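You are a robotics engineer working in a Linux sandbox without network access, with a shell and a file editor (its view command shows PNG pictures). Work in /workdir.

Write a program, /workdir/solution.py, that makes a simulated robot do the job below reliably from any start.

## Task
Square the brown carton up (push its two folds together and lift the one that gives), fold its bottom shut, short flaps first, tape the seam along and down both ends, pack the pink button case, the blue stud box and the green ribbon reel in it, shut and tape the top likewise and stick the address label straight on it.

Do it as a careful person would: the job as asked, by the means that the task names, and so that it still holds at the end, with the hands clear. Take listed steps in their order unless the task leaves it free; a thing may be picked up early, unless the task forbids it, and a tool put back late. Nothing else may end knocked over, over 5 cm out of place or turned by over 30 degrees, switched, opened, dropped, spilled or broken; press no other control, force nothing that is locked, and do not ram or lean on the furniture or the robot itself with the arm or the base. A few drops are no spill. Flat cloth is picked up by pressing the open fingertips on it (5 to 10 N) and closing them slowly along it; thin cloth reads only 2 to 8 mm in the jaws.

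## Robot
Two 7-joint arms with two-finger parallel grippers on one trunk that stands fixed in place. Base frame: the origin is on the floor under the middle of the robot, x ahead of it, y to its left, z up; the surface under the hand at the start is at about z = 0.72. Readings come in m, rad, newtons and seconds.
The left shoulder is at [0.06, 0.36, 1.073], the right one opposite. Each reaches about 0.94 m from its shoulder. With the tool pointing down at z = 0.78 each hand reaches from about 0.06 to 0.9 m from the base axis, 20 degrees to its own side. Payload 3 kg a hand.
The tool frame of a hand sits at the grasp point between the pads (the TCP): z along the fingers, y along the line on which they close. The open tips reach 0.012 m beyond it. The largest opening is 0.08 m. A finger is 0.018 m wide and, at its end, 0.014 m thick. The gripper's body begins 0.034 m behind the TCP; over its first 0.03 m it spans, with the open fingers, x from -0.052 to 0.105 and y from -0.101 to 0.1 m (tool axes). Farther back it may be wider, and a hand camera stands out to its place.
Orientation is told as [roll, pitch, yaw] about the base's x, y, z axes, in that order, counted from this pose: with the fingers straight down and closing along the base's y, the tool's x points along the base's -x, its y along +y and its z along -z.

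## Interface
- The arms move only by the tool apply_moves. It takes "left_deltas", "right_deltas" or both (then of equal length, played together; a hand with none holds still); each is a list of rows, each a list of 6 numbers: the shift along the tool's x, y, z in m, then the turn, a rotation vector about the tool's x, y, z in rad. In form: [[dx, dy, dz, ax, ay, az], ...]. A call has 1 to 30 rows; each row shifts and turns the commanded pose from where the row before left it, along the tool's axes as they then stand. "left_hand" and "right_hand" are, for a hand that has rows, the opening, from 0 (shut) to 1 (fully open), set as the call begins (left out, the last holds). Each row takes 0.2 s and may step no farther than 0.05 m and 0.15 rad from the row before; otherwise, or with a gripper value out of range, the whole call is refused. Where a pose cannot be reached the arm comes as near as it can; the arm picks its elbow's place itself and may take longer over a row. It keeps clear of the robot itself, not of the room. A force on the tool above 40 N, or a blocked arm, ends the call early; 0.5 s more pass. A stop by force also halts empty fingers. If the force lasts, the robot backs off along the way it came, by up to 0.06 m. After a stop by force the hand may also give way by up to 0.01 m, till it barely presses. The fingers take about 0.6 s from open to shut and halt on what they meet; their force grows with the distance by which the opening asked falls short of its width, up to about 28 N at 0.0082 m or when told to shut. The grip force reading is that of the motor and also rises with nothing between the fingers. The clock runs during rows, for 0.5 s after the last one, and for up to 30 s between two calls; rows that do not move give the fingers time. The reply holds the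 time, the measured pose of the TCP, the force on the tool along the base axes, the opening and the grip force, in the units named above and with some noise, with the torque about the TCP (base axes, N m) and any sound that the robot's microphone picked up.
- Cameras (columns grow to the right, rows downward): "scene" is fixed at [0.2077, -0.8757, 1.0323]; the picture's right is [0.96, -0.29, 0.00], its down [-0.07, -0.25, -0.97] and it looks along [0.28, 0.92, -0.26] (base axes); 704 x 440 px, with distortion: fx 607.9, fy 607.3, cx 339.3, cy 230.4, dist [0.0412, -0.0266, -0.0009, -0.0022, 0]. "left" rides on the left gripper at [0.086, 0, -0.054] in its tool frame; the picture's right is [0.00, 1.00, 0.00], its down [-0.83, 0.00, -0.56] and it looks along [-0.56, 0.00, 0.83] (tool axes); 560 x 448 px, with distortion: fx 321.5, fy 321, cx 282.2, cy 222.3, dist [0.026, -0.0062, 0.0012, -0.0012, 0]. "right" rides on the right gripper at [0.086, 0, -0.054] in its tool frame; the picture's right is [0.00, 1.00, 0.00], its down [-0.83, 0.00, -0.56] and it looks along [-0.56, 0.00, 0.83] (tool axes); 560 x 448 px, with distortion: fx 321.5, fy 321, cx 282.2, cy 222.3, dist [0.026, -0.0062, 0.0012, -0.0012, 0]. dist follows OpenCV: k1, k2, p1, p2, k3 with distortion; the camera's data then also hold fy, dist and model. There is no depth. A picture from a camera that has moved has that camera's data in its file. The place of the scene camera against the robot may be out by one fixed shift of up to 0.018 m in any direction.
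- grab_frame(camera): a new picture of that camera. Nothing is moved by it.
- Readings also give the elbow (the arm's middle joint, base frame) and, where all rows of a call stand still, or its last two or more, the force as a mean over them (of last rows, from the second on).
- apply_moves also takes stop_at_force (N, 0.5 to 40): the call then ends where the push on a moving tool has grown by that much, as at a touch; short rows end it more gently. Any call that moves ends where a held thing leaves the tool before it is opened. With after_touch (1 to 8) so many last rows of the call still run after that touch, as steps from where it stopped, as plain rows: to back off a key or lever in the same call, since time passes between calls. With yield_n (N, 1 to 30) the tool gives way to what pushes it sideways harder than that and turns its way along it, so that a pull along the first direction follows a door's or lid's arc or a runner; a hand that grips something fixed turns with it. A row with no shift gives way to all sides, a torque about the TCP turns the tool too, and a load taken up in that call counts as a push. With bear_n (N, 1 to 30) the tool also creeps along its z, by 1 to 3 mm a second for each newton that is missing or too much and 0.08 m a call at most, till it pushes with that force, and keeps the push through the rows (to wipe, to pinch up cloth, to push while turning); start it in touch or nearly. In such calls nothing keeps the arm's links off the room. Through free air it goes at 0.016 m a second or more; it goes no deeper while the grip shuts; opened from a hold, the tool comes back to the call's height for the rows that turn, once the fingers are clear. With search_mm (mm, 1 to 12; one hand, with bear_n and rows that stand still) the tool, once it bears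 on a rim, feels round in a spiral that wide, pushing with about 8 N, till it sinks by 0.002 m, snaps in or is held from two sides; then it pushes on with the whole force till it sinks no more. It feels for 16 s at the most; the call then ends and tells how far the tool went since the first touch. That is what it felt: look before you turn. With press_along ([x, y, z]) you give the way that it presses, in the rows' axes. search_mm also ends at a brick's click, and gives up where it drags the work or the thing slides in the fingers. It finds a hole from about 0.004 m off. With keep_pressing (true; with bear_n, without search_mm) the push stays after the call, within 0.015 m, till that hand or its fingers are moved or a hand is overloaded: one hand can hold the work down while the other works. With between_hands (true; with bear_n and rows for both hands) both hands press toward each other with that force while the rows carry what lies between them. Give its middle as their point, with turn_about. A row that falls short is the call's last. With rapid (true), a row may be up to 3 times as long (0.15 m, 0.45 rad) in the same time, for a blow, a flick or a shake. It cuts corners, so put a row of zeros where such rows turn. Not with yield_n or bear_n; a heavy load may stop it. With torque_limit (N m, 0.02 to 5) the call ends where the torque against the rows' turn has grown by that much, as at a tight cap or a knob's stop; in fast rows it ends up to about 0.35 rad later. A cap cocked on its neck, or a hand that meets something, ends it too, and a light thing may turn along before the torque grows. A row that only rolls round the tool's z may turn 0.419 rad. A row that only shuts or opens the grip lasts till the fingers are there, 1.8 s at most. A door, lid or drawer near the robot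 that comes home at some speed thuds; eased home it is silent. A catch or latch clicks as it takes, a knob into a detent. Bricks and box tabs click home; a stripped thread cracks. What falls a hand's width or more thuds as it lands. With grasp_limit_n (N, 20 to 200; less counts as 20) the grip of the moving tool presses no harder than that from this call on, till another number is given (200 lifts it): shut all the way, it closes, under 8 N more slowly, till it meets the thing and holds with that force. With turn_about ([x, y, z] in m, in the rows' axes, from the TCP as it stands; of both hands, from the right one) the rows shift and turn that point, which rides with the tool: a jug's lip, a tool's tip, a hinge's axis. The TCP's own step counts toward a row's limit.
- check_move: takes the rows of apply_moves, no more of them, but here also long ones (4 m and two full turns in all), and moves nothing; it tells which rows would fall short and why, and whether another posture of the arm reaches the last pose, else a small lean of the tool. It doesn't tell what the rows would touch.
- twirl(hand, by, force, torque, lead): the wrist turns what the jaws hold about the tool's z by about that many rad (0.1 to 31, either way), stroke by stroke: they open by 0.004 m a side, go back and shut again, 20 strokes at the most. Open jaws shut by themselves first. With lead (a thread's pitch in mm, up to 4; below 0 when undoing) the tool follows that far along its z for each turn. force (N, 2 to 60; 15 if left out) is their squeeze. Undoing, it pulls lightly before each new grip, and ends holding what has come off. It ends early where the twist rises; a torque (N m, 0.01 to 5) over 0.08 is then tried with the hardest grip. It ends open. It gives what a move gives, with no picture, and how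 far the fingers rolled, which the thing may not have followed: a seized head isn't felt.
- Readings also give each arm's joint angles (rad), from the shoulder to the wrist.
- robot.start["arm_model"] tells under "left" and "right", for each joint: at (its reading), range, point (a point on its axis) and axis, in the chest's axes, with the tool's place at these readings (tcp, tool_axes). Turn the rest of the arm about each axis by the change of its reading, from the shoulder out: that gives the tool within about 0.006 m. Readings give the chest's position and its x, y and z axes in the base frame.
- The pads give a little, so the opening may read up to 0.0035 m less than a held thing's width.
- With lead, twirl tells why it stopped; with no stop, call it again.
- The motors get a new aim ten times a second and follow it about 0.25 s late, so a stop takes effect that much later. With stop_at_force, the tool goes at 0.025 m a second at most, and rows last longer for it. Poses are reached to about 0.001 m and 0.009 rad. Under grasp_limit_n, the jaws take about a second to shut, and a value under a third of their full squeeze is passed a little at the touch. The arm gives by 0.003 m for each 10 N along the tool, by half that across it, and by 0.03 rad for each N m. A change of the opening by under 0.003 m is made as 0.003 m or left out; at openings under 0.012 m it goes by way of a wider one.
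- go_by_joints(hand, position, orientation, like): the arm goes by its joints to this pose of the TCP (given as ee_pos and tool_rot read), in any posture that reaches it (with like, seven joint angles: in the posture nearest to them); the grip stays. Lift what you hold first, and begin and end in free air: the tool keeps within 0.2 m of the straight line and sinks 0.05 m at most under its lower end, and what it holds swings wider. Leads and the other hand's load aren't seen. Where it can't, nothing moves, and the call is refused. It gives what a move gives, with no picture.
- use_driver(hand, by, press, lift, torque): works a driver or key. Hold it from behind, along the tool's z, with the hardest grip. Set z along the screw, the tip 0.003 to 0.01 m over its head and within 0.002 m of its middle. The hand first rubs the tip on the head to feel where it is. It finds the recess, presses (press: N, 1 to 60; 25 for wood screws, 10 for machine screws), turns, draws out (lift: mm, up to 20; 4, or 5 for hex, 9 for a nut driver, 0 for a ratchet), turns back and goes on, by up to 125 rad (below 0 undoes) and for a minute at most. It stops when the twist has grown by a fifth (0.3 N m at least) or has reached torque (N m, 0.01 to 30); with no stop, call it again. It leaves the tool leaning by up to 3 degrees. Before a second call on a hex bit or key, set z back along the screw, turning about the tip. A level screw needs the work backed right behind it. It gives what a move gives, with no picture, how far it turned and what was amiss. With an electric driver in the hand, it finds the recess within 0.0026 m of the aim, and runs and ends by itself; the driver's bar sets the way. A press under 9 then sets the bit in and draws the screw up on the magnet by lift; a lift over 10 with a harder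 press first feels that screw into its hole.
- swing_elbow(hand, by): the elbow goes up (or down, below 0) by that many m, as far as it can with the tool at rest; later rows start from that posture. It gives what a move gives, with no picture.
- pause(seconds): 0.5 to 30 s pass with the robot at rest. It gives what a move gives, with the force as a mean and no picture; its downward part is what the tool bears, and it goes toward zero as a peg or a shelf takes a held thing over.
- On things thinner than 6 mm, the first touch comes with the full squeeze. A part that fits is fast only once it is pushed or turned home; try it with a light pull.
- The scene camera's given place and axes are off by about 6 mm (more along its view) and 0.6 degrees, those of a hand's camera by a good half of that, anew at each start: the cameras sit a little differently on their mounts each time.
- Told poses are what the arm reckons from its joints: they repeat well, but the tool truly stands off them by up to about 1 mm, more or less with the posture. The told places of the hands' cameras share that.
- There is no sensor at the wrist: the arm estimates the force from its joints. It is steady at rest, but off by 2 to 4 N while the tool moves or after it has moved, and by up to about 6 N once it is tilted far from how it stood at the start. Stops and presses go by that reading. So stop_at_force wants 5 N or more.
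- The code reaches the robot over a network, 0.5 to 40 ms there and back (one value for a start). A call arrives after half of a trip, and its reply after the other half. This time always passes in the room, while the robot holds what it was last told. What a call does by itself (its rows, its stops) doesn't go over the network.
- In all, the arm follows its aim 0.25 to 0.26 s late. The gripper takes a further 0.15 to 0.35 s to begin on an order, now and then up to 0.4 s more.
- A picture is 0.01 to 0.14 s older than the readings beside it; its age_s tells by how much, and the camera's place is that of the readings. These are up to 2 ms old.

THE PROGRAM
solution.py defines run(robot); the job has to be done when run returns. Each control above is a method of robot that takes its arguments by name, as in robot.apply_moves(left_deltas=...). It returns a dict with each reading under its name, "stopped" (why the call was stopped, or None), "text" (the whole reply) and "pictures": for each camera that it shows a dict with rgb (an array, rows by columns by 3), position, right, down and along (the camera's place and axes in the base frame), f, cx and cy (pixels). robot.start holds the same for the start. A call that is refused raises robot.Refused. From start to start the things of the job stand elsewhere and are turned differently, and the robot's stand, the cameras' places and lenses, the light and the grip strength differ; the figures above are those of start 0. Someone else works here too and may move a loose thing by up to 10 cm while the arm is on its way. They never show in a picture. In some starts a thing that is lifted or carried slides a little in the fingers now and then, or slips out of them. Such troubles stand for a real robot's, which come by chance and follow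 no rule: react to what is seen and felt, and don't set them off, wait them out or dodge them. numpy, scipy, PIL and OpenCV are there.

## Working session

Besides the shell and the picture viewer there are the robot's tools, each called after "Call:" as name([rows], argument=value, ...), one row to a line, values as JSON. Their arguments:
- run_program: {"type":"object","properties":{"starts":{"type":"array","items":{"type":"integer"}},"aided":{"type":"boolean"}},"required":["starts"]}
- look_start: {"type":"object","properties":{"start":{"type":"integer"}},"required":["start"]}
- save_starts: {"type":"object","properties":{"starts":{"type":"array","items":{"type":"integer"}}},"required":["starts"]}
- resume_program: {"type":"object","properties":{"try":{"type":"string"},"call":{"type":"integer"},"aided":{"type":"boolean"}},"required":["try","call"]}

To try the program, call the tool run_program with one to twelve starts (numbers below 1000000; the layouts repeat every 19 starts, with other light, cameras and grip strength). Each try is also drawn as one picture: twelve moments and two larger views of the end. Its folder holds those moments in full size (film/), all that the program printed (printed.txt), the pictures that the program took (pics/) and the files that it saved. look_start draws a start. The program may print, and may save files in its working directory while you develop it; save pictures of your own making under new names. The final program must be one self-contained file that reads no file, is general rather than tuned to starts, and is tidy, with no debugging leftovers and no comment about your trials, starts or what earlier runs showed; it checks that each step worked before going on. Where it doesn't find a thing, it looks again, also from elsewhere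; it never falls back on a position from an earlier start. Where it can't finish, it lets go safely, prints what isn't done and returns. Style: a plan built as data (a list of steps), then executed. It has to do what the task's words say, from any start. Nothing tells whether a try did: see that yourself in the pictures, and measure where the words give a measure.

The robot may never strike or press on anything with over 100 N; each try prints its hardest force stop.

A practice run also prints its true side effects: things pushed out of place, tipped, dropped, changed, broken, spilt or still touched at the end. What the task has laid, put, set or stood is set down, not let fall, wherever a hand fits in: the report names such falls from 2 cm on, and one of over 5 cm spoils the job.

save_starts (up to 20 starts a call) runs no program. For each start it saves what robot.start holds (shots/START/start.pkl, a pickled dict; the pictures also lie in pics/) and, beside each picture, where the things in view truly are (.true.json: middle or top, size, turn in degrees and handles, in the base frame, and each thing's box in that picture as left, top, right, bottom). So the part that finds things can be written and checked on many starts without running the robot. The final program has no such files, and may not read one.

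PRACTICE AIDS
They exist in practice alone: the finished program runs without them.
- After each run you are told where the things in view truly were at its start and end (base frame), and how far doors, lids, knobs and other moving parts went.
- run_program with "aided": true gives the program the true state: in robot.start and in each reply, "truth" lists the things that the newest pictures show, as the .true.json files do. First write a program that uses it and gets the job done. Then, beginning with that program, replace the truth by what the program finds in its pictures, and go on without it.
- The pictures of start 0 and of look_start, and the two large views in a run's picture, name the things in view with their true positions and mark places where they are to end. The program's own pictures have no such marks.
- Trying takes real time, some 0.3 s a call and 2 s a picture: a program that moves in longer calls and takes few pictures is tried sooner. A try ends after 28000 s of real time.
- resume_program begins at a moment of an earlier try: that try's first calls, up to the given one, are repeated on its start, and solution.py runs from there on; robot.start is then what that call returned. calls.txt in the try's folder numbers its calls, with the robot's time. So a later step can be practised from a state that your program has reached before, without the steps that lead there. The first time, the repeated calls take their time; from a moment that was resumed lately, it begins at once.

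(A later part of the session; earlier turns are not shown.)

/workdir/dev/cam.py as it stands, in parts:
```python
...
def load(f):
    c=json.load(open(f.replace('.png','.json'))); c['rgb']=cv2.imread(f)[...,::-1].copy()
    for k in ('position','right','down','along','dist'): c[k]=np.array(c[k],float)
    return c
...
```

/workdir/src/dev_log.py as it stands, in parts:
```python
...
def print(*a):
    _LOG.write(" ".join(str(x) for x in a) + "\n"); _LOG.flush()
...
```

```bash
cd /workdir/src; cat dev_log.py mk.sh lg.sh off.py; cat /tmp/t.py; ls old
```

```text
# ======================= development harness
import pickle, glob, re, time, builtins
np.set_printoptions(precision=4, suppress=True, linewidth=160)
_LOG = open("log.txt", "w")
def print(*a):
    _LOG.write(" ".join(str(x) for x in a) + "\n"); _LOG.flush()
def fm(v, k=3): return ' '.join('%.*f' % (k, x) for x in np.ravel(v))
class Dev:
    n = 0; loud = False; truth = {}; reps = {}; aims = {}
_call, _move, _rate, _travel = Rig.call, Rig.move, Rig.rate, Rig.travel
def call(self, control, **a):
    Dev.aims[Dev.n] = dict(self.aim)
    try: rep = _call(self, control, **a)
    except Trouble as e: print('  REFUSED', Dev.n, e, a.get('hand'), a.get('like') and fm(a['like'], 2)); raise
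    Dev.n += 1
    for t in rep.get('truth', []) or []: Dev.truth[t['name']] = t
    Dev.reps[Dev.n] = {k: v for k, v in self.reading.items() if k not in ('pictures', 'arm_model', 'text')}
    Dev.reps[Dev.n]['control'] = control
    extra = [l for l in rep['text'].split('\n') if l and 'so far' not in l and not re.match(r'(t|left_|right_|chest|left joints|right joints|truth)[^:]*: [-\[\d]', l)]
    if rep.get('stopped') and 'stop_at_force' not in a: print('  STOP', Dev.n, rep['stopped'][:160])
    elif control != 'grab_frame' and [l for l in extra if not l.startswith(('stopped', 'taken')) and (Dev.loud or not l.startswith('heard'))]: print('  TEXT', Dev.n, [l[:150] for l in extra], rep.get('heard'))
    return rep
def move(self, paths, **k):
    r = _move(self, paths, **k)
    if Dev.loud:
        for h in paths:
            print(f"  [{Dev.n}] {h[0]} p={fm(self.measured(h)[:3,3])} e={fm((self.measured(h)-self.aim[h])[:3,3]*1000,1)} F={fm(self.force(h),1)} g={self.gap(h)}" + (f" q={fm(self.joints(h),2)}" if joint_margin(self.joints(h)) < 0.1 else ''))
    return r
def rate(self, paths, *a, **k):
    r = _rate(self, paths, *a, **k)
    if Dev.loud: print('  rate %.3f' % r[0], r[1] and {h[0]: fm(q, 2) for h, q in r[1].items()})
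    return r
def travel(self, hand, route):
    _travel(self, hand, route); d = np.abs(self.joints(hand) - route[-1]).max()
    if d > 0.15 or Dev.loud: print('  travel', Dev.n, hand, len(route), 'off %.2f' % d, 't=%.0f' % self.reading['t'])
Rig.call, Rig.move, Rig.rate, Rig.travel = call, move, rate, travel
def dump(rig):
    Dev.aims[Dev.n] = dict(rig.aim); pickle.dump(Dev.aims, open('aims.pkl', 'wb')); pickle.dump(Dev.reps, open('reps.pkl', 'wb'))
def restore(rig, run_no, n):
    d = glob.glob('/workdir/runs/%03d_*' % run_no)[0]; Dev.n = n
    try:
        Dev.aims = {k: v for k, v in pickle.load(open(d + '/aims.pkl', 'rb')).items() if k <= n}; rig.aim = dict(Dev.aims[n])
    except FileNotFoundError: pass
def show(rig, tag, *cams):
    Dev.truth = {}
    for c in cams or ('scene',): rig.call('grab_frame', camera=c)
    t = Dev.truth.get('brown carton', {})
    a = ' '.join('%s=%.0f' % (''.join(w[0] for w in n[13:].replace(' flap', '').split()), v['now']) for n, v in sorted(Dev.truth.items()) if n.startswith('brown') and 'now' in v)
    print('*', Dev.n, tag, a, t.get('centre'), t.get('yaw'), t.get('tilt'))
def guarded(f):
    def run(robot):
        rig = Rig(robot)
        try: f(rig)
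        except Trouble as e: print('TROUBLE', Dev.n, e)
        finally: dump(rig)
    return run
def truth_room(rig, L, gun=None, **things):
    rig.obstacles['table'] = [Box(shift(L[0] - 0.2, L[1] - 0.6, 0.62), vec(0.29, 1.01, 0.1))]
    rig.obstacles['leaflet'] = [Box(shift(L[0], L[1], 0.853) @ turn(Y, 36) @ shift(0.02), vec(0.022, 0.21, 0.165))]
    rig.obstacles['clutter'] = [Box(shift(L[0] + x, L[1] + y, 0.72), vec(0.022, 0.022, 0.11)) for x, y in ((-0.161, -0.408), (-0.241, -0.45), (-0.161, -0.493))]
    size = dict(pink=(.04, .026, .015), blue=(.0425, .025, .016), reel=(.028, .028, .014), feeder=(.06, .075, .0375))
    for n, (x, y, a) in things.items(): rig.obstacles[n] = [Box(place(x, y, 0.72 + size[n][2], a), vec(*size[n]))]
    if gun is not None:
        G = place(gun[0], gun[1], 0.749, gun[2]) @ shift(0.1415, -0.0505)
        rig.obstacles['gun'] = [Box(G @ shift(-0.106, 0.06) @ turn(Z, a), vec(0.05, 0.0225, 0.029)) for a in (0, 45, 90, 135)] + [Box(G @ shift(-0.03, 0.015), vec(0.045, 0.028, 0.029)), Box(G @ shift(-0.23, 0.033), vec(0.066, 0.012, 0.016))]
        return G
cd /workdir/src; cat a_math.py b_arm.py c_rig.py d_see.py dev_log.py "$@" > ../solution.py; python3 -m py_compile ../solution.py
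cd /workdir; cat $(bash dev/last.sh)/log.txt
"""offline helpers: exec(open('/workdir/src/off.py').read())"""
import os, sys, builtins, pickle, glob, time
os.makedirs('/tmp/off', exist_ok=True); os.chdir('/tmp/off')
for f in sorted(glob.glob('/workdir/src/[a-w]_*.py')): exec(compile(open(f).read(), f, 'exec'))
np.set_printoptions(precision=4, suppress=True, linewidth=160)
def fm(v, k=3): return ' '.join('%.*f' % (k, x) for x in np.ravel(v))
class Fake:
    class Refused(Exception): pass
    def __init__(s, start): s.start = start
def rig_at(run, n):
    d = glob.glob('/workdir/runs/%s*' % run)[0]
    return Rig(Fake(pickle.load(open(d + '/reps.pkl', 'rb'))[n]))
TRUTH = pickle.load(open('/workdir/src/truth19.pkl', 'rb'))
def truth_room(rig, L):
    rig.obstacles['table'] = [Box(shift(L[0] - 0.2, L[1] - 0.6, 0.62), vec(0.29, 1.01, 0.1))]
    rig.obstacles['leaflet'] = [Box(shift(L[0], L[1], 0.853) @ turn(Y, 36) @ shift(0.02), vec(0.022, 0.21, 0.165))]
    rig.obstacles['clutter'] = [Box(shift(L[0] + x, L[1] + y, 0.72), vec(0.022, 0.022, 0.11)) for x, y in ((-0.161, -0.408), (-0.241, -0.45), (-0.161, -0.493))]
def true_frames(T):
    F = lambda n, z, a=0: place(*T[n]['centre'][:2], z, T[n]['yaw'] + a)
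    out = {n: F(n, 0.72 + h[2]) for n, h in GOODS.items() if n in T}
    if 'red tape gun' in T: out['gun'] = F('red tape gun', 0.749) @ shift(0.1415, -0.0505)
    if 'address label' in T: out['label'] = F('address label', 0.795, 90)
    if 'brown carton' in T: out['flat'] = F('brown carton', 0.72, 90)
    return out
def fake_rig(st):
    rig = rig_at('078', 520); T = TRUTH[st]
    for h in HANDS: rig.reading[h + '_joint angles'] = list(REST); rig.aim[h] = tool_pose(h, REST); rig.reading[h + '_finger_gap'] = 0.08
    rig.L = T['leaflet']['centre']; truth_room(rig, rig.L); rig.F = true_frames(T)
    rig.obstacles['gun'] = gun_boxes(rig.F['gun']); rig.obstacles['feeder'] = feeder_boxes(rig.F['label'])
    return rig
def explain(rig, motion, keep=()):
    if motion is None: return 'unreachable'
    room, goals = rig.rate(motion, keep); work = motion.work; paths = paths_of(motion.legs)
    if goals is None: return 'unreachable'
    steps = subdivide({h: p[0] for h, p in paths.items()}, paths, 0.03, 0.14); out = []; B = {}
    for h in paths:
        on = subdivide({h: paths[h][-1]}, {h: motion.onward.get(h, paths[h][-1:])}, 0.03, 0.14)[h]
        q = follow(h, goals.get(h, rig.joints(h)), steps[h] + on)[0]; b = rig.balls(h, q, rig.widest(h, motion)); n = len(b); B[h] = b[:len(steps[h]) + 1]
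        for name, boxes in rig.obstacles.items():
            hi = WRIST_BALLS if name in work else ARM_BALLS + len(HAND_BALLS) if (name == 'table' and work) else b.shape[1]
            g = box_gap(b[:, BASE_BALLS:hi, None], boxes); k = np.unravel_index(g.argmin(), g.shape); out.append((g.min(), '%s:%s b%d @%d%%' % (h[0], name, k[1] + BASE_BALLS, 100 * k[0] / n)))
        g = own_gap(b); out.append((g.min(), '%s:own @%d%%' % (h[0], 100 * g.argmin() / n)))
        mg = joint_margin(q).min(); sw = np.abs(np.diff(q, axis=0)).max(); extra = locals().get('extra', '') + (' [%s m%.2f s%.1f]' % (h[0], mg, sw) if mg < 0.1 or sw > 0.5 else '')
    if len(paths) == 2: g = ball_gap(B['left'], B['right']) - ARMS_APART; out.append((g.min(), 'arms @%d%%' % (100 * g.argmin() / len(g))))
    return '; '.join('%d %s' % (1000 * g, t) for g, t in sorted(out)[:2]) + extra
def ev(rig, boxes, motions, gun=False, **k):
    rig.obstacles['carton'] = boxes; g = rig.obstacles['gun']
    if gun: rig.load['right'] = held(GUN_BALLS, GUN_GRIP); del rig.obstacles['gun']; rig.reading['right_finger_gap'] = 0.022
    r, q, m = rig.choose(motions, **k); rig.last = (m, explain(rig, m) if getattr(rig, 'loud', 0) else '')
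    rig.load['right'] = NOTHING; rig.obstacles['gun'] = g; rig.reading['right_finger_gap'] = 0.08
    return r
def sv(rig, c, f, *a, **k): return ev(rig, standing_boxes(c), f(c, *a), **k)
def grid(title, xs, ys, fs):
    print(title, '  cols y =', fm(ys, 2))
    for x in xs: print('  x=%.2f ' % x + ' | '.join(' '.join(('%3d' % max(-99, 1000 * r) if r > -0.9 else '  .') for r in (f(x, y) for y in ys)) for f in fs), flush=True)
exec(open('/workdir/src/off.py').read())
res={}
for st in range(int(sys.argv[1]),19,2):
    rig=fake_rig(st); L=np.array(rig.L[:2]); t=time.time(); P=Planner(rig); rooms=[]
    def bp(c,m,tr,f=P.best_place):
        fr,sw=f(c,m,tr); rooms.append(min(m(fr),*(P.attempt(x)[0] for x in tr(fr)))); return fr,sw
    P.best_place=bp
    try: pl,swept=P.places(rig.F['flat'],rig.F['gun'],rig.F['label'])
    except Trouble as e: print(st,e,rooms); continue
    t1=time.time()-t; out=[]; G={n:rig.F[n] for n in GOODS}
    for n in GOODS:
        others={k:goods_boxes(k,f) for k,f in G.items() if k!=n}
        if P.in_the_way(n,G[n],pl.work,swept,others):
            sp=next(P.free_spots(n,G[n],pl.work,swept,others),None); out.append('%s %s->%s'%(n[:4],fm(G[n][:2,3]-L,2),fm(sp[:2,3]-L,2) if sp is not None else None)); G[n]=sp if sp is not None else G[n]
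    print(st,fm(L,2),'%.0fs %.0fs'%(t1,time.time()-t),'|',' | '.join('%s %d'%(fm(f[:2,3]-L,2),round(yaw_of(f))) for f in pl),'' if pl.flat is rig.F['flat'] else 'drag',fm(vec(*rooms)*1000,0),out,flush=True)
c_rig_v1.py
dev_log_v1.py
off.py
t1.py
x0.py
x1.py
x10.py
x11.py
x12.py
x13.py
x14.py
x15.py
x16.py
x17.py
x2.py
x3.py
x4.py
x5.py
x6.py
x7.py
x8.py
x9.py
```

```bash
cd /workdir/src; cat old/x12.py; echo ------; cat old/x16.py; echo -----; cat old/x17.py; cat ../dev/cam.py ../dev/mont.py ../dev/last.sh
```

```text
SURVEY = {"left": [((0.47, 0.08, TABLE), 0.46, 12, 0), ((0.52, 0.0, TABLE), 0.42, 25, -85), ((0.72, -0.15, 0.8), 0.45, 50, -35), ((0.55, 0.0, TABLE), 0.42, 12, -150)],
          "right": [((0.47, -0.42, TABLE), 0.46, 12, 0), ((0.52, -0.2, TABLE), 0.42, 25, 85), ((0.72, -0.25, 0.8), 0.45, 50, 15), ((0.55, -0.3, TABLE), 0.42, 12, 150)]}
@guarded
def run(rig):
    rig.obstacles['unknown'] = [Box(shift(0.7, 0, 0.6), vec(0.5, 1.2, 0.25)), Box(shift(0.94, -0.5, 0.8), vec(0.2, 0.7, 0.2))]
    rig.park('left', 'right')
    for hand, views in SURVEY.items():
        for v in views:
            rig.prepare([(0, {hand: [viewpoint(*v)]})], 0.08); rig.call('grab_frame', camera=hand)
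        rig.park(hand)
    rig.call('grab_frame', camera='scene')
    pickle.dump(Dev.truth, open('truth.pkl', 'wb'))
------
@guarded
def run(rig):
    restore(rig, 78, 521)
    G = truth_room(rig, (0.749, -0.11), None, feeder=(0.577, 0.197, -110))
    G = place(0.468, -0.401, 0.749, 3) @ shift(0.1415, -0.0505)
    C = place(0.4196, -0.1231, 0.72, -43); T = C @ shift(z=0.1008); grip = GUN_GRIP
    rig.obstacles['carton'] = [Box(C @ shift(z=0.05), vec(0.074, 0.1085, 0.05))]; rig.load['right'] = gun_load(grip)
    rig.park('left')
    rig.move({'right': [gun_at(T, -0.02, 0.14, 50)]})
    path = [shift(z=0.25) @ G @ grip, shift(z=0.02) @ G @ grip, shift(z=0.001) @ G @ grip]
    rig.prepare([(0, {'right': path})], 0.022, ('table',)); Dev.loud = True
    rig.move({'right': path[1:2]}, step=0.02); rig.move({'right': path[2:]}, step=0.005, settle=1); rig.set_gap(['right'], 0.05); rig.load['right'] = NOTHING
    rig.move({'right': [path[0] @ shift(-0.05)]}, step=0.02, gap=0.05); show(rig, 'gun back', 'right'); print(Dev.truth.get('red tape gun')); Dev.loud = False
    Lb = place(0.553, 0.206, 0.795, -20)
    rig.obstacles['feeder'] = [Box(Lb @ shift(0.026, 0, -0.0375), vec(0.059, 0.06, 0.0375))]
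    watch(rig, 'left', Lb[:3, 3], 0.22, [(10, -20), (20, -20)]); show(rig, 'label', 'left'); print(Dev.truth.get('address label'))
    opts = []
    for cam in (90, -90):
        g = Lb @ label_grip(0.016, 0, 45, cam); opts.append(((cam, g), {'left': [shift(z=0.03) @ g @ shift(z=-0.05), g @ shift(z=-0.03), g, shift(z=0.1) @ g]}))
    cam, g = rig.prepare(opts, 0.04, ('feeder', 'table')); print(cam)
    watch(rig, 'right', Lb[:3, 3] + vec(-0.03, 0, 0.02), 0.25, [(65, 80), (65, 70), (55, 70), (55, 90), (50, 100)])
    Dev.loud = True
    rig.move({'left': [g @ shift(z=-0.03)]}, gap=0.036, step=0.015); rig.move({'left': [g]}, step=0.006, settle=1); show(rig, 'at', 'left', 'right')
    rig.set_gap(['left'], 0.0); rig.wait(1); show(rig, 'pinched', 'left', 'right'); print(Dev.truth.get('address label'))
    for dx, dz in ((0.002, 0.02), (0.008, 0.05), (0.02, 0.12)):
        rig.move({'left': [Lb @ shift(dx, 0, dz) @ label_grip(0.016, 0, 45, cam)]}, step=0.005, settle=1); show(rig, 'up', 'left', 'right'); print(Dev.truth.get('address label'), Dev.truth.get('label feeder'), rig.sounds)
-----
@guarded
def run(rig):
    restore(rig, 79, 557)
    G = truth_room(rig, (0.754, -0.11), (0.471, -0.401, 3), feeder=(0.577, 0.197, -110))
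    C = place(0.4196, -0.1231, 0.72, -43); T = C @ shift(z=0.1008)
    rig.obstacles['carton'] = [Box(C @ shift(z=0.05), vec(0.074, 0.1085, 0.05))]
    rig.load['left'] = np.array([(x, 0, z, 0.025) for x in (-0.02, 0.02) for z in (0.03, 0.06, 0.09)])
    rig.park('right')
    Lt = T @ shift(-0.03, 0, 0) @ turn(Z, -90)
    def at(h, back=0):
        reach = 0.098; return Lt @ shift(0.057 - math.sqrt(reach ** 2 - min(h, 0.08) ** 2) - back, 0, h) @ turn(Y, 135) @ turn(Z, 90) @ fingertip()
    path = [at(h) for h in (0.16, 0.09, 0.08, 0.07, 0.055, 0.04, 0.025, 0.012)]
    rig.prepare([(0, {'left': path + [at(0.013, 0.05)]})], 0.01, ('carton',))
    watch(rig, 'right', Lt[:3, 3] + vec(0, 0, 0.02), 0.33, [(t, y) for y in (115, 100, 85, 70, 50) for t in (65, 55)])
    Dev.loud = True
    def sh(tag): show(rig, tag, 'right', 'scene'); t = Dev.truth.get('address label'); print('    ', fm((np.linalg.inv(Lt) @ place(*t['centre'], 0))[:3, 3], 4), t['yaw'], t['tilt'], t['foot_top_z'], rig.sounds); rig.sounds = []
    rig.move({'left': path[1:2]}, step=0.015); sh('near')
    rig.move({'left': path[2:5]}, step=0.005, settle=1); sh('touch')
    rig.move({'left': path[5:]}, step=0.005, settle=1); sh('laid')
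    rig.move({'left': [at(0.017)]}, gap=0.012, settle=4); sh('open')
    rig.move({'left': [at(0.017, 0.04)]}, step=0.004, settle=1); sh('back')
    rig.move({'left': [at(0.017, 0.04), shift(z=0.08) @ at(0.017, 0.05)]}, step=0.01, settle=1); sh('up')
import json, cv2, numpy as np
def load(f):
    c=json.load(open(f.replace('.png','.json'))); c['rgb']=cv2.imread(f)[...,::-1].copy()
    for k in ('position','right','down','along','dist'): c[k]=np.array(c[k],float)
    return c
def project(c,P):
    d=np.asarray(P,float)-c['position']
    z=d@c['along']; x=d@c['right']/z; y=d@c['down']/z
    k1,k2,p1,p2,k3=c['dist']; r2=x*x+y*y; s=1+r2*(k1+r2*(k2+r2*k3))
    return np.stack([c['f']*(x*s+2*p1*x*y+p2*(r2+2*x*x))+c['cx'],c['fy']*(y*s+p1*(r2+2*y*y)+2*p2*x*y)+c['cy']],-1)
def ray(c,uv):
    K=np.array([[c['f'],0,c['cx']],[0,c['fy'],c['cy']],[0,0,1]])
    q=cv2.undistortPoints(np.asarray(uv,float).reshape(-1,1,2),K,c['dist']).reshape(-1,2)
    return q[:,:1]*c['right']+q[:,1:]*c['down']+c['along']
def onz(c,uv,z):
    r=ray(c,uv); return c['position']+r*((z-c['position'][2])/r[:,2:])
def tri(cs,uvs):
    A=np.zeros((3,3));b=np.zeros(3)
    for c,uv in zip(cs,uvs):
        r=ray(c,uv)[0]; r/=np.linalg.norm(r); M=np.eye(3)-np.outer(r,r); A+=M; b+=M@c['position']
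    return np.linalg.solve(A,b)
def rect(c,o,u,v,w,h,res,grid=0.01):
    U,W=np.meshgrid(np.arange(int(w/res))*res,np.arange(int(h/res))*res)
    P=np.array(o)+U[...,None]*np.array(u)+W[...,None]*np.array(v)
    m=project(c,P).astype(np.float32)
    im=cv2.remap(c['rgb'][...,::-1].copy(),m[...,0],m[...,1],cv2.INTER_CUBIC)
    if grid:
        g=int(round(grid/res)); im[::g,::3]=(0,255,255); im[::3,::g]=(0,255,255)
    return im
import sys,cv2,numpy as np
# mont.py out cols scale files...
out,cols,sc=sys.argv[1],int(sys.argv[2]),float(sys.argv[3])
ims=[]
for f in sys.argv[4:]:
    im=cv2.imread(f); im=cv2.resize(im,None,fx=sc,fy=sc,interpolation=cv2.INTER_CUBIC if sc>1 else cv2.INTER_AREA)
    cv2.putText(im,f.split('/')[-1],(4,14),0,0.5,(0,255,255),1); ims.append(im)
h=max(i.shape[0] for i in ims); w=max(i.shape[1] for i in ims)
n=-(-len(ims)//cols)
M=np.zeros((n*h,cols*w,3),np.uint8)
for k,i in enumerate(ims): M[k//cols*h:k//cols*h+i.shape[0],k%cols*w:k%cols*w+i.shape[1]]=i
cv2.imwrite(out,M)
#!/bin/bash
cd /workdir/runs; cd $(ls -d */ | tail -1); pwd
```

```bash
cd /workdir; python3 - <<'E'
import pickle
T=pickle.load(open('src/truth19.pkl','rb'))
for n,v in T[8].items(): print(n, {k:x for k,x in v.items() if k not in('name',)})
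E
ls runs | tail -20; df -h /workdir | tail -1; du -sh runs
```

```text
brown carton {'centre': [0.363, -0.041, 0.722], 'size': [0.21, 0.096, 0.004], 'yaw': -88.0, 'tilt': 0, 'foot_top_z': [0.72, 0.723]}
pink button case {'centre': [0.306, 0.15, 0.735], 'size': [0.08, 0.052, 0.03], 'yaw': 86.0, 'tilt': 0, 'foot_top_z': [0.72, 0.75]}
brown carton inside {'top': [0.321, -0.042, 0.793], 'size': [0.198, 0.128], 'yaw': -88.0}
blue stud box {'centre': [0.434, 0.137, 0.736], 'size': [0.085, 0.05, 0.032], 'yaw': -11.0, 'tilt': 0, 'foot_top_z': [0.72, 0.752]}
green ribbon reel {'centre': [0.577, -0.101, 0.734], 'size': [0.056, 0.056, 0.028], 'yaw': -7.0, 'tilt': 0, 'foot_top_z': [0.72, 0.748]}
address label {'centre': [0.553, 0.198, 0.795], 'size': [0.076, 0.114, 0.0], 'yaw': -106.0, 'tilt': 0, 'foot_top_z': [0.794, 0.796]}
brown carton back top flap {'centre': [0.452, -0.177, 0.731], 'handles': [[0.479, -0.176, 0.731]], 'moves': 'turns', 'axis': [-0.04, 1.0, 0.0], 'pivot': [0.416, -0.179, 0.731], 'now': 0.0, 'shut_open': [90.0, 0.0]}
leaflet {'centre': [0.743, -0.11, 0.853], 'size': [0.42, 0.193, 0.265], 'yaw': -90.0, 'tilt': 0, 'foot_top_z': [0.72, 0.985]}
brown carton back wall {'centre': [0.368, -0.181, 0.731], 'moves': 'turns', 'axis': [-1.0, -0.04, 0.0], 'pivot': [0.372, -0.286, 0.729], 'now': 178.0, 'shut_open': [90.0, 0.0]}
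brown carton front top flap {'centre': [0.447, -0.038, 0.722], 'handles': [[0.474, -0.037, 0.722]], 'moves': 'turns', 'axis': [0.04, -1.0, 0.0], 'pivot': [0.411, -0.039, 0.722], 'now': 0.0, 'shut_open': [90.0, 0.0]}
brown carton left top flap {'centre': [0.441, -0.003, 0.728], 'handles': [[0.469, -0.002, 0.728]], 'moves': 'turns', 'axis': [-0.04, 1.0, -0.03], 'pivot': [0.406, -0.004, 0.728], 'now': 0.0, 'shut_open': [90.0, 0.0]}
red tape gun {'centre': [0.467, -0.401, 0.749], 'size': [0.307, 0.125, 0.058], 'yaw': 3.0, 'tilt': 0, 'foot_top_z': [0.72, 0.778], 'handles': [[0.375, -0.423, 0.749]]}
brown carton left wall {'centre': [0.362, -0.006, 0.728], 'moves': 'turns', 'axis': [-1.0, -0.04, 0.0], 'pivot': [0.364, -0.076, 0.729], 'now': 2.0, 'shut_open': [90.0, 0.0]}
brown carton back bottom flap {'centre': [0.285, -0.184, 0.731], 'handles': [[0.259, -0.219, 0.731]], 'moves': 'turns', 'axis': [0.04, -1.0, 0.0], 'pivot': [0.32, -0.182, 0.731], 'now': 0.0, 'shut_open': [90.0, 0.0]}
brown carton front bottom flap {'centre': [0.279, -0.044, 0.722], 'handles': [[0.251, -0.011, 0.722]], 'moves': 'turns', 'axis': [-0.04, 1.0, 0.0], 'pivot': [0.315, -0.043, 0.722], 'now': 0.0, 'shut_open': [90.0, 0.0]}
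brown carton left bottom flap {'centre': [0.282, -0.009, 0.728], 'handles': [[0.255, -0.032, 0.729]], 'moves': 'turns', 'axis': [0.04, -1.0, 0.03], 'pivot': [0.317, -0.007, 0.728], 'now': 0.0, 'shut_open': [90.0, 0.0]}
blue thread cone {'centre': [0.502, -0.56, 0.774], 'size': [0.054, 0.054, 0.108], 'yaw': -90.0, 'tilt': 0, 'foot_top_z': [0.72, 0.828]}
red thread cone {'centre': [0.582, -0.518, 0.774], 'size': [0.054, 0.054, 0.108], 'yaw': -90.0, 'tilt': 0, 'foot_top_z': [0.72, 0.828]}
rubber pad {'centre': [0.412, -0.522, 0.724], 'size': [0.054, 0.054, 0.009], 'yaw': -90.0, 'tilt': 0, 'foot_top_z': [0.72, 0.729]}
yellow thread cone {'centre': [0.582, -0.603, 0.774], 'size': [0.054, 0.054, 0.108], 'yaw': -90.0, 'tilt': 0, 'foot_top_z': [0.72, 0.828]}
label feeder {'centre': [0.578, 0.191, 0.757], 'size': [0.12, 0.118, 0.075], 'yaw': -106.0, 'tilt': 0, 'foot_top_z': [0.72, 0.795]}
brown carton right top flap {'centre': [0.45, -0.213, 0.724], 'handles': [[0.477, -0.212, 0.724]], 'moves': 'turns', 'axis': [0.04, -1.0, 0.03], 'pivot': [0.414, -0.214, 0.724], 'now': -0.0, 'shut_open': [90.0, 0.0]}
brown carton right wall {'centre': [0.37, -0.216, 0.724], 'moves': 'turns', 'axis': [-1.0, -0.04, 0.0], 'pivot': [0.367, -0.146, 0.723], 'now': 2.0, 'shut_open': [90.0, 0.0]}
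brown carton right bottom flap {'centre': [0.29, -0.219, 0.724], 'handles': [[0.262, -0.198, 0.723]], 'moves': 'turns', 'axis': [-0.04, 1.0, -0.03], 'pivot': [0.325, -0.217, 0.724], 'now': -0.0, 'shut_open': [90.0, 0.0]}
070_start9
071_start10
071_start11
071_start12
071_start13
071_start14
071_start15
071_start16
071_start17
071_start18
072_start8
073_start8
074_start8
075_start8
076_start8
077_start8
078_start8
079_start8
080_start8
081_start8
/dev/vda        252G  2.3G   79G   3% /
789M	runs
```

```bash
cd /workdir; ls runs/070_start3/pics | grep png; python3 dev/mont.py /tmp/m.png 3 0.9 $(ls runs/070_start3/pics/*.png | grep -v 000_)
```

```text
000_left.png
000_right.png
000_scene.png
005_left.png
008_left.png
012_left.png
015_left.png
020_right.png
024_right.png
026_right.png
030_right.png
035_scene.png
```

View /tmp/m.png

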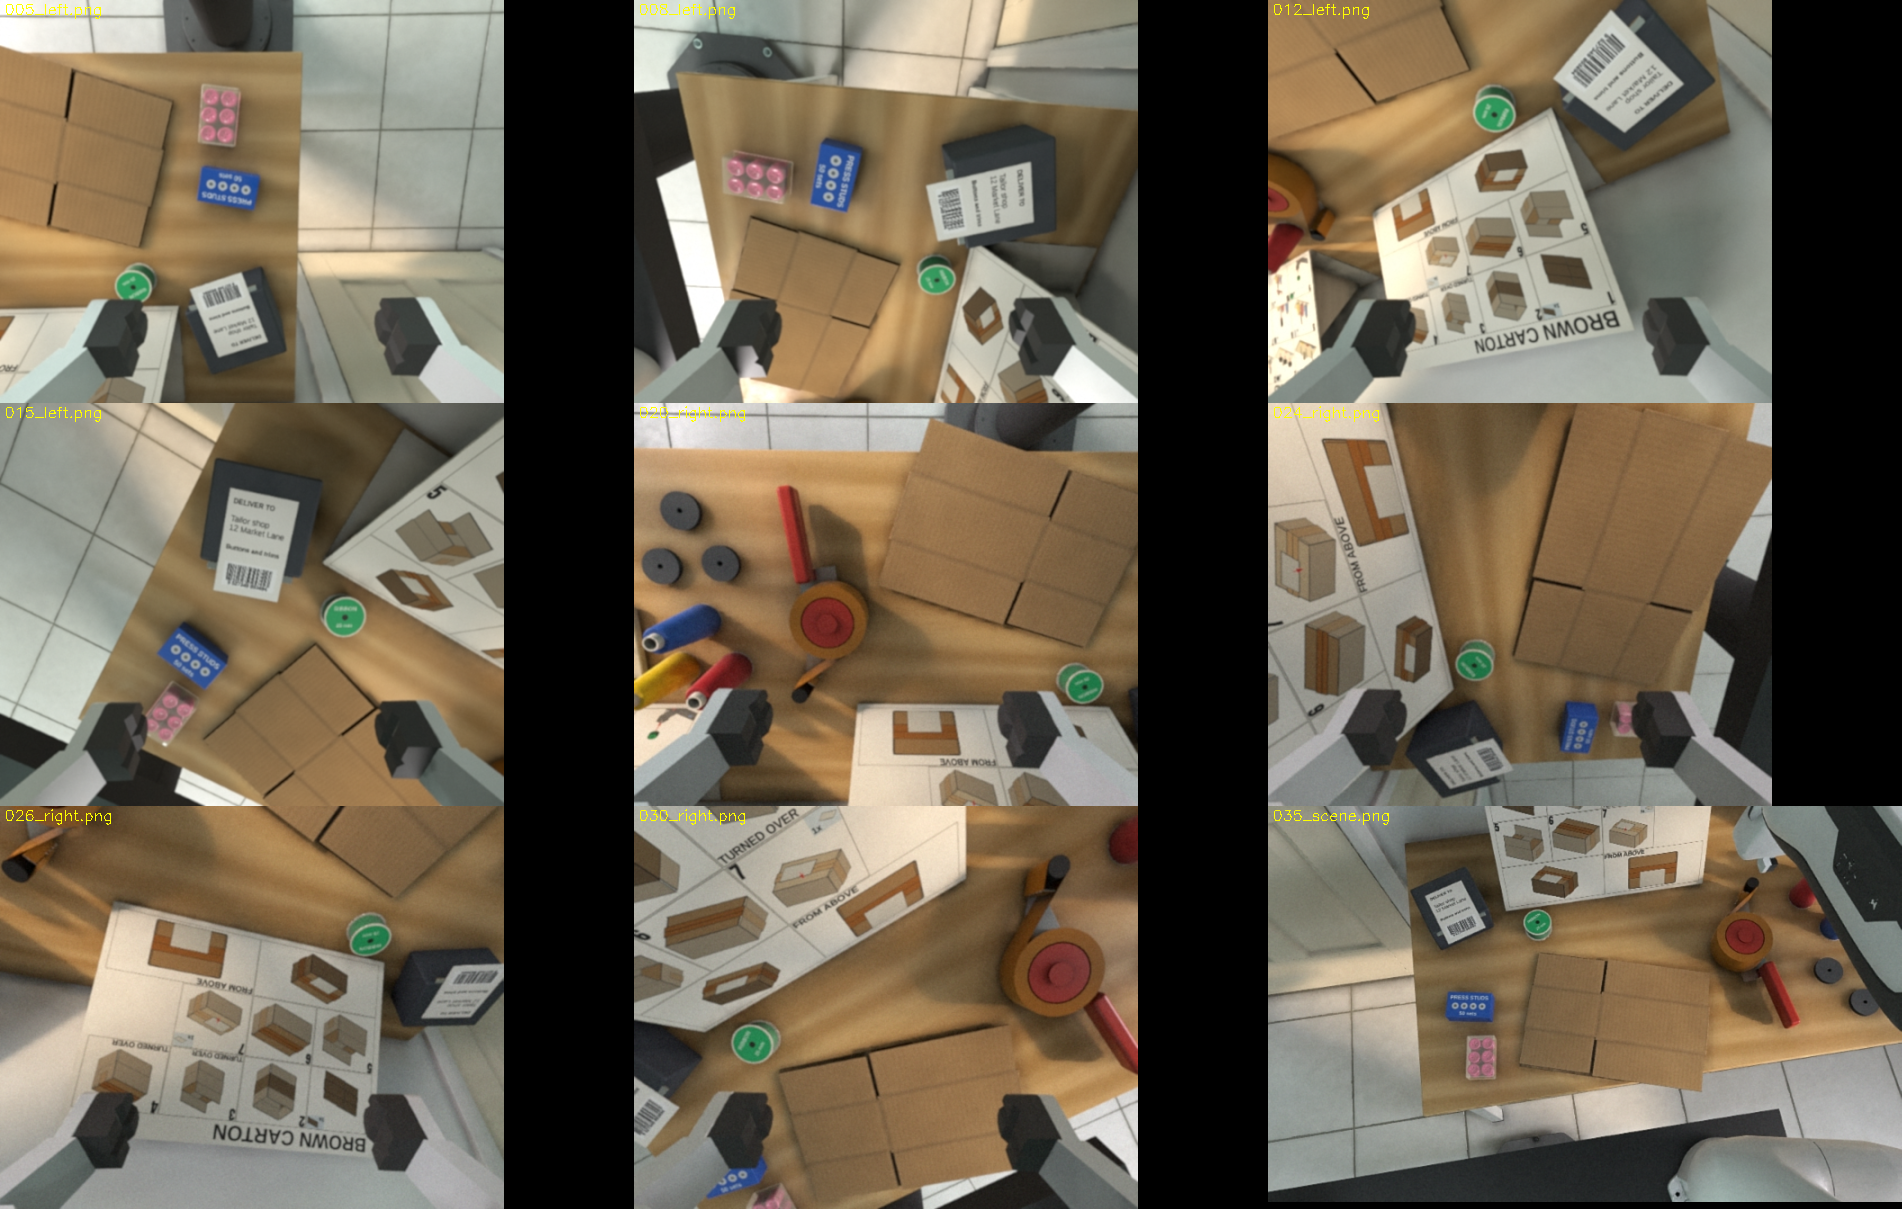

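```bash
cd /workdir/src; cat old/x15.py; echo -----; cat old/x14.py | head -40; tail -30 ../runs/078_start8/log.txt | cut -c1-200; grep -n "" ../runs/078_start8/calls.txt | tail -5 | cut -c1-300
```

```text
@guarded
def run(rig):
    restore(rig, 74, 487); Dev.loud = True
    G = truth_room(rig, (0.743, -0.11), None, feeder=(0.578, 0.195, -110))
    C = place(0.4196, -0.1231, 0.72, -43); T = C @ shift(z=0.1008); grip = GUN_GRIP
    rig.obstacles['carton'] = [Box(C @ shift(z=0.05), vec(0.074, 0.1085, 0.05))]; rig.load['right'] = gun_load(grip)
    Dev.loud = False
    SN = []
    def go(*ps, **k):
        rig.move({'right': [gun_at(T, *p, grip) for p in ps]}, **{**dict(step=0.004, settle=1), **k}); print('  ', Dev.n, fm(ps[-1], 4), '|', fm(T[:3, :3].T @ rig.force('right'), 1), '|', fm(T[:3, :3].T @ rig.reading['right_wrist_torque'], 2), rig.gap('right'), rig.sounds); SN[:] = [1] * rig.sounds.count('snap'); rig.sounds = []
    go((0.124, -.06, 97), (0.124, -.06, 104)); go((0.114, -.06, 104))
    for z in (-0.056, -0.052, -0.048, -0.04, -0.025): go((0.114, z, 104))
    go((0.114, -0.004, 100))
    go((0.114, 0.008, 97), (.11, .013, 97), (.1, .012, 95), (.08, .011, 85))
    H = lambda z: holder(T, -0.045, z, 225, 30, 180)
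    rig.move({'left': [H(0.03), shift(-0.03, 0.04) @ H(0.1)]}, step=0.015)
    rig.park('left')
    go((0.06, .009, 65), (0.03, .008, 50), (-0.03, .008, 45), (-0.09, .008, 38))
    H2 = lambda z: holder(T, 0.06, z, 90, 30, 180)
    rig.prepare([(0, {'left': [H2(0.1), H2(0)]})], 0.08, ('carton',))
    rig.move({'left': [H2(0.01)]}, gap=0.08, step=0.015); rig.move({'left': [H2(-0.005)]}, step=0.005, settle=1)
    go((-0.1085, .009, 35)); go((-0.116, 0.007, 35), (-0.1205, 0.001, 35), (-0.1205, -0.006, 35)); go((-0.1178, -0.012, 35))
    for z in np.arange(-0.02, -0.061, -0.01): go((-0.1178, z, 35))
    for b in (38, 42, 46, 50, 54):
        go((-0.1178, -0.06, b), angle=0.04)
        if SN: break
    go((-0.14, -0.055, 50), (-0.15, 0.08, 50), step=0.02)
    rig.move({'left': [H2(0.12)]}, step=0.02)
    rig.park('right')
    for sgn in (1, -1):
        tg = (T @ shift(0, sgn * 0.1085, -0.04))[:3, 3]
        opts = [((yaw, tilt), {'left': [viewpoint(tg, 0.2, tilt, -43 - 90 * sgn + yaw)] * 2}) for tilt in (55, 45, 35) for yaw in (0, 30, -30, 50, -50)]
        try: print(rig.prepare(opts, 0.08, least=0.01, tries=15)); show(rig, 'wall', 'left')
        except Trouble as e: print(e)
-----
@guarded
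def run(rig):
    restore(rig, 74, 487); Dev.loud = True
    G = truth_room(rig, (0.743, -0.11), None, feeder=(0.578, 0.195, -110))
    C = place(0.4196, -0.1231, 0.72, -43); T = C @ shift(z=0.1008); grip = GUN_GRIP
    rig.obstacles['carton'] = [Box(C @ shift(z=0.05), vec(0.074, 0.1085, 0.05))]; rig.load['right'] = gun_load(grip)
    def go(*ps, **k):
        rig.move({'right': [gun_at(T, *p, grip) for p in ps]}, **{**dict(step=0.004, settle=1), **k}); print('       ', ps[-1], fm(T[:3, :3].T @ rig.force('right'), 1), fm(T[:3, :3].T @ rig.reading['right_wrist_torque'], 2), 'L', fm(T[:3, :3].T @ rig.force('left'), 1))
    for s in (0.1145, 0.1115): go((s, -.05, 97))
    go((0.1115, -0.025, 97)); go((0.1115, -0.004, 97)); show(rig, 'up', 'scene')
    go((.1115, .004, 95), (.107, .008, 92)); go((.09, .008, 92)); show(rig, 'top', 'scene')
    H = lambda z: holder(T, -0.045, z, 225, 30, 180)
    rig.move({'left': [H(0.03), shift(-0.03, 0.04) @ H(0.1)]}, step=0.015); show(rig, 'left off', 'left', 'scene')
    rig.park('left')
    go((0.04, .008, 70)); go((-0.01, .008, 45)); show(rig, 'middle', 'scene')
    H2 = lambda z: holder(T, 0.085, z, 90, 35, 0)
    opts = [((az, lean, cam), {'left': [holder(T, 0.085, z, az, lean, cam) for z in (0.1, 0)]}) for az, lean in ((135, 25), (110, 25), (90, 25), (90, 35), (180, 25)) for cam in (0, 180)]
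    for o in opts: print(o[0], rig.rate(o[1], 0.08, ('carton',))[0])
    go((-0.1, .008, 40)); show(rig, 'end', 'scene')
   491 0.1140 -0.0520 104.0000 | -2.3 11.8 -3.0 | 1.02 -0.30 0.57 0.0218 []
   492 0.1140 -0.0480 104.0000 | -1.8 12.1 -3.3 | 1.02 -0.25 0.62 0.0218 []
   493 0.1140 -0.0400 104.0000 | -2.8 12.4 -3.7 | 1.13 -0.34 0.64 0.0218 ['snap', 'rip']
   494 0.1140 -0.0250 104.0000 | -3.8 10.0 -3.8 | 1.01 -0.22 0.54 0.0218 ['rip']
   495 0.1140 -0.0040 100.0000 | -2.7 13.3 -3.2 | 1.03 -0.18 0.72 0.0222 ['rip']
   496 0.0800 0.0110 85.0000 | -2.5 7.7 0.7 | 0.18 -0.18 0.40 0.0218 ['rip']
   503 -0.0900 0.0080 38.0000 | -2.5 7.0 3.7 | 0.95 -0.24 0.23 0.0218 ['rip', 'rip', 'rip', 'rip', 'rip', 'rip', 'rip', 'rip', 'rip']
   508 -0.1085 0.0090 35.0000 | -2.5 8.1 1.0 | 0.56 -0.25 0.78 0.0218 ['rip']
   509 -0.1205 -0.0060 35.0000 | -2.6 5.3 -1.4 | -0.20 -0.32 0.53 0.0218 ['rip']
   510 -0.1178 -0.0120 35.0000 | -2.5 3.4 -1.7 | -0.38 -0.27 0.57 0.0218 []
   511 -0.1178 -0.0200 35.0000 | -1.4 4.4 -3.0 | -0.57 -0.21 0.57 0.0218 ['rip']
   512 -0.1178 -0.0300 35.0000 | -3.4 3.0 -2.5 | -0.57 -0.41 0.57 0.0222 []
   513 -0.1178 -0.0400 35.0000 | -1.9 3.5 -2.2 | -0.37 -0.39 0.66 0.0222 []
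   514 -0.1178 -0.0500 35.0000 | -2.6 4.4 -2.2 | -0.34 -0.33 0.70 0.0222 ['rip', 'snap', 'rip']
   515 -0.1178 -0.0600 35.0000 | -2.1 3.5 0.0 | -0.58 -0.46 0.70 0.0222 ['rip']
   516 -0.1178 -0.0600 38.0000 | -2.9 5.0 -3.1 | -0.29 -0.27 0.66 0.0222 []
   517 -0.1178 -0.0600 42.0000 | -1.7 2.7 -3.6 | -0.15 -0.31 0.57 0.0222 []
   518 -0.1178 -0.0600 46.0000 | -2.7 2.6 -3.8 | -0.34 -0.18 0.35 0.0222 []
   519 -0.1178 -0.0600 50.0000 | -4.1 0.9 -2.8 | -0.48 -0.07 0.45 0.0222 ['snap']
  TEXT 520 ['the right upper arm leant on something, up to 20 N'] None
   520 -0.1500 0.0800 50.0000 | -2.3 7.6 -3.0 | 0.27 -0.38 0.75 0.0218 []
  REFUSED 522 the robot refused go_by_joints: it found no way there; nothing moved right -1.12 -0.04 0.88 2.52 0.15 1.55 -0.09
  REFUSED 523 the robot refused go_by_joints: it found no way there; nothing moved right -0.20 -0.60 0.00 2.45 0.00 1.29 -0.20
  travel 524 right 2 off 2.40 t=952
(0, 55)
* 526 wall bb=90 bt=90 bw=91 ft=90 lb=90 lt=90 lw=89 [0.472, -0.172, 0.77] -133.0 90
  REFUSED 529 the robot refused go_by_joints: it found no way there; nothing moved left -0.99 -1.19 1.92 1.57 0.79 1.26 1.65
  travel 530 left 1 off 0.39 t=962
(0, 55)
* 531 wall bb=90 bt=90 bw=91 ft=90 lt=90 lw=89 rb=90 rt=90 rw=89 [0.472, -0.172, 0.77] -133.0 90
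527:527 955.5 s go_by_joints
528:528 957.4 s go_by_joints
529:529 959.2 s go_by_joints
530:530 962.3 s apply_moves
531:531 962.3 s grab_frame
```

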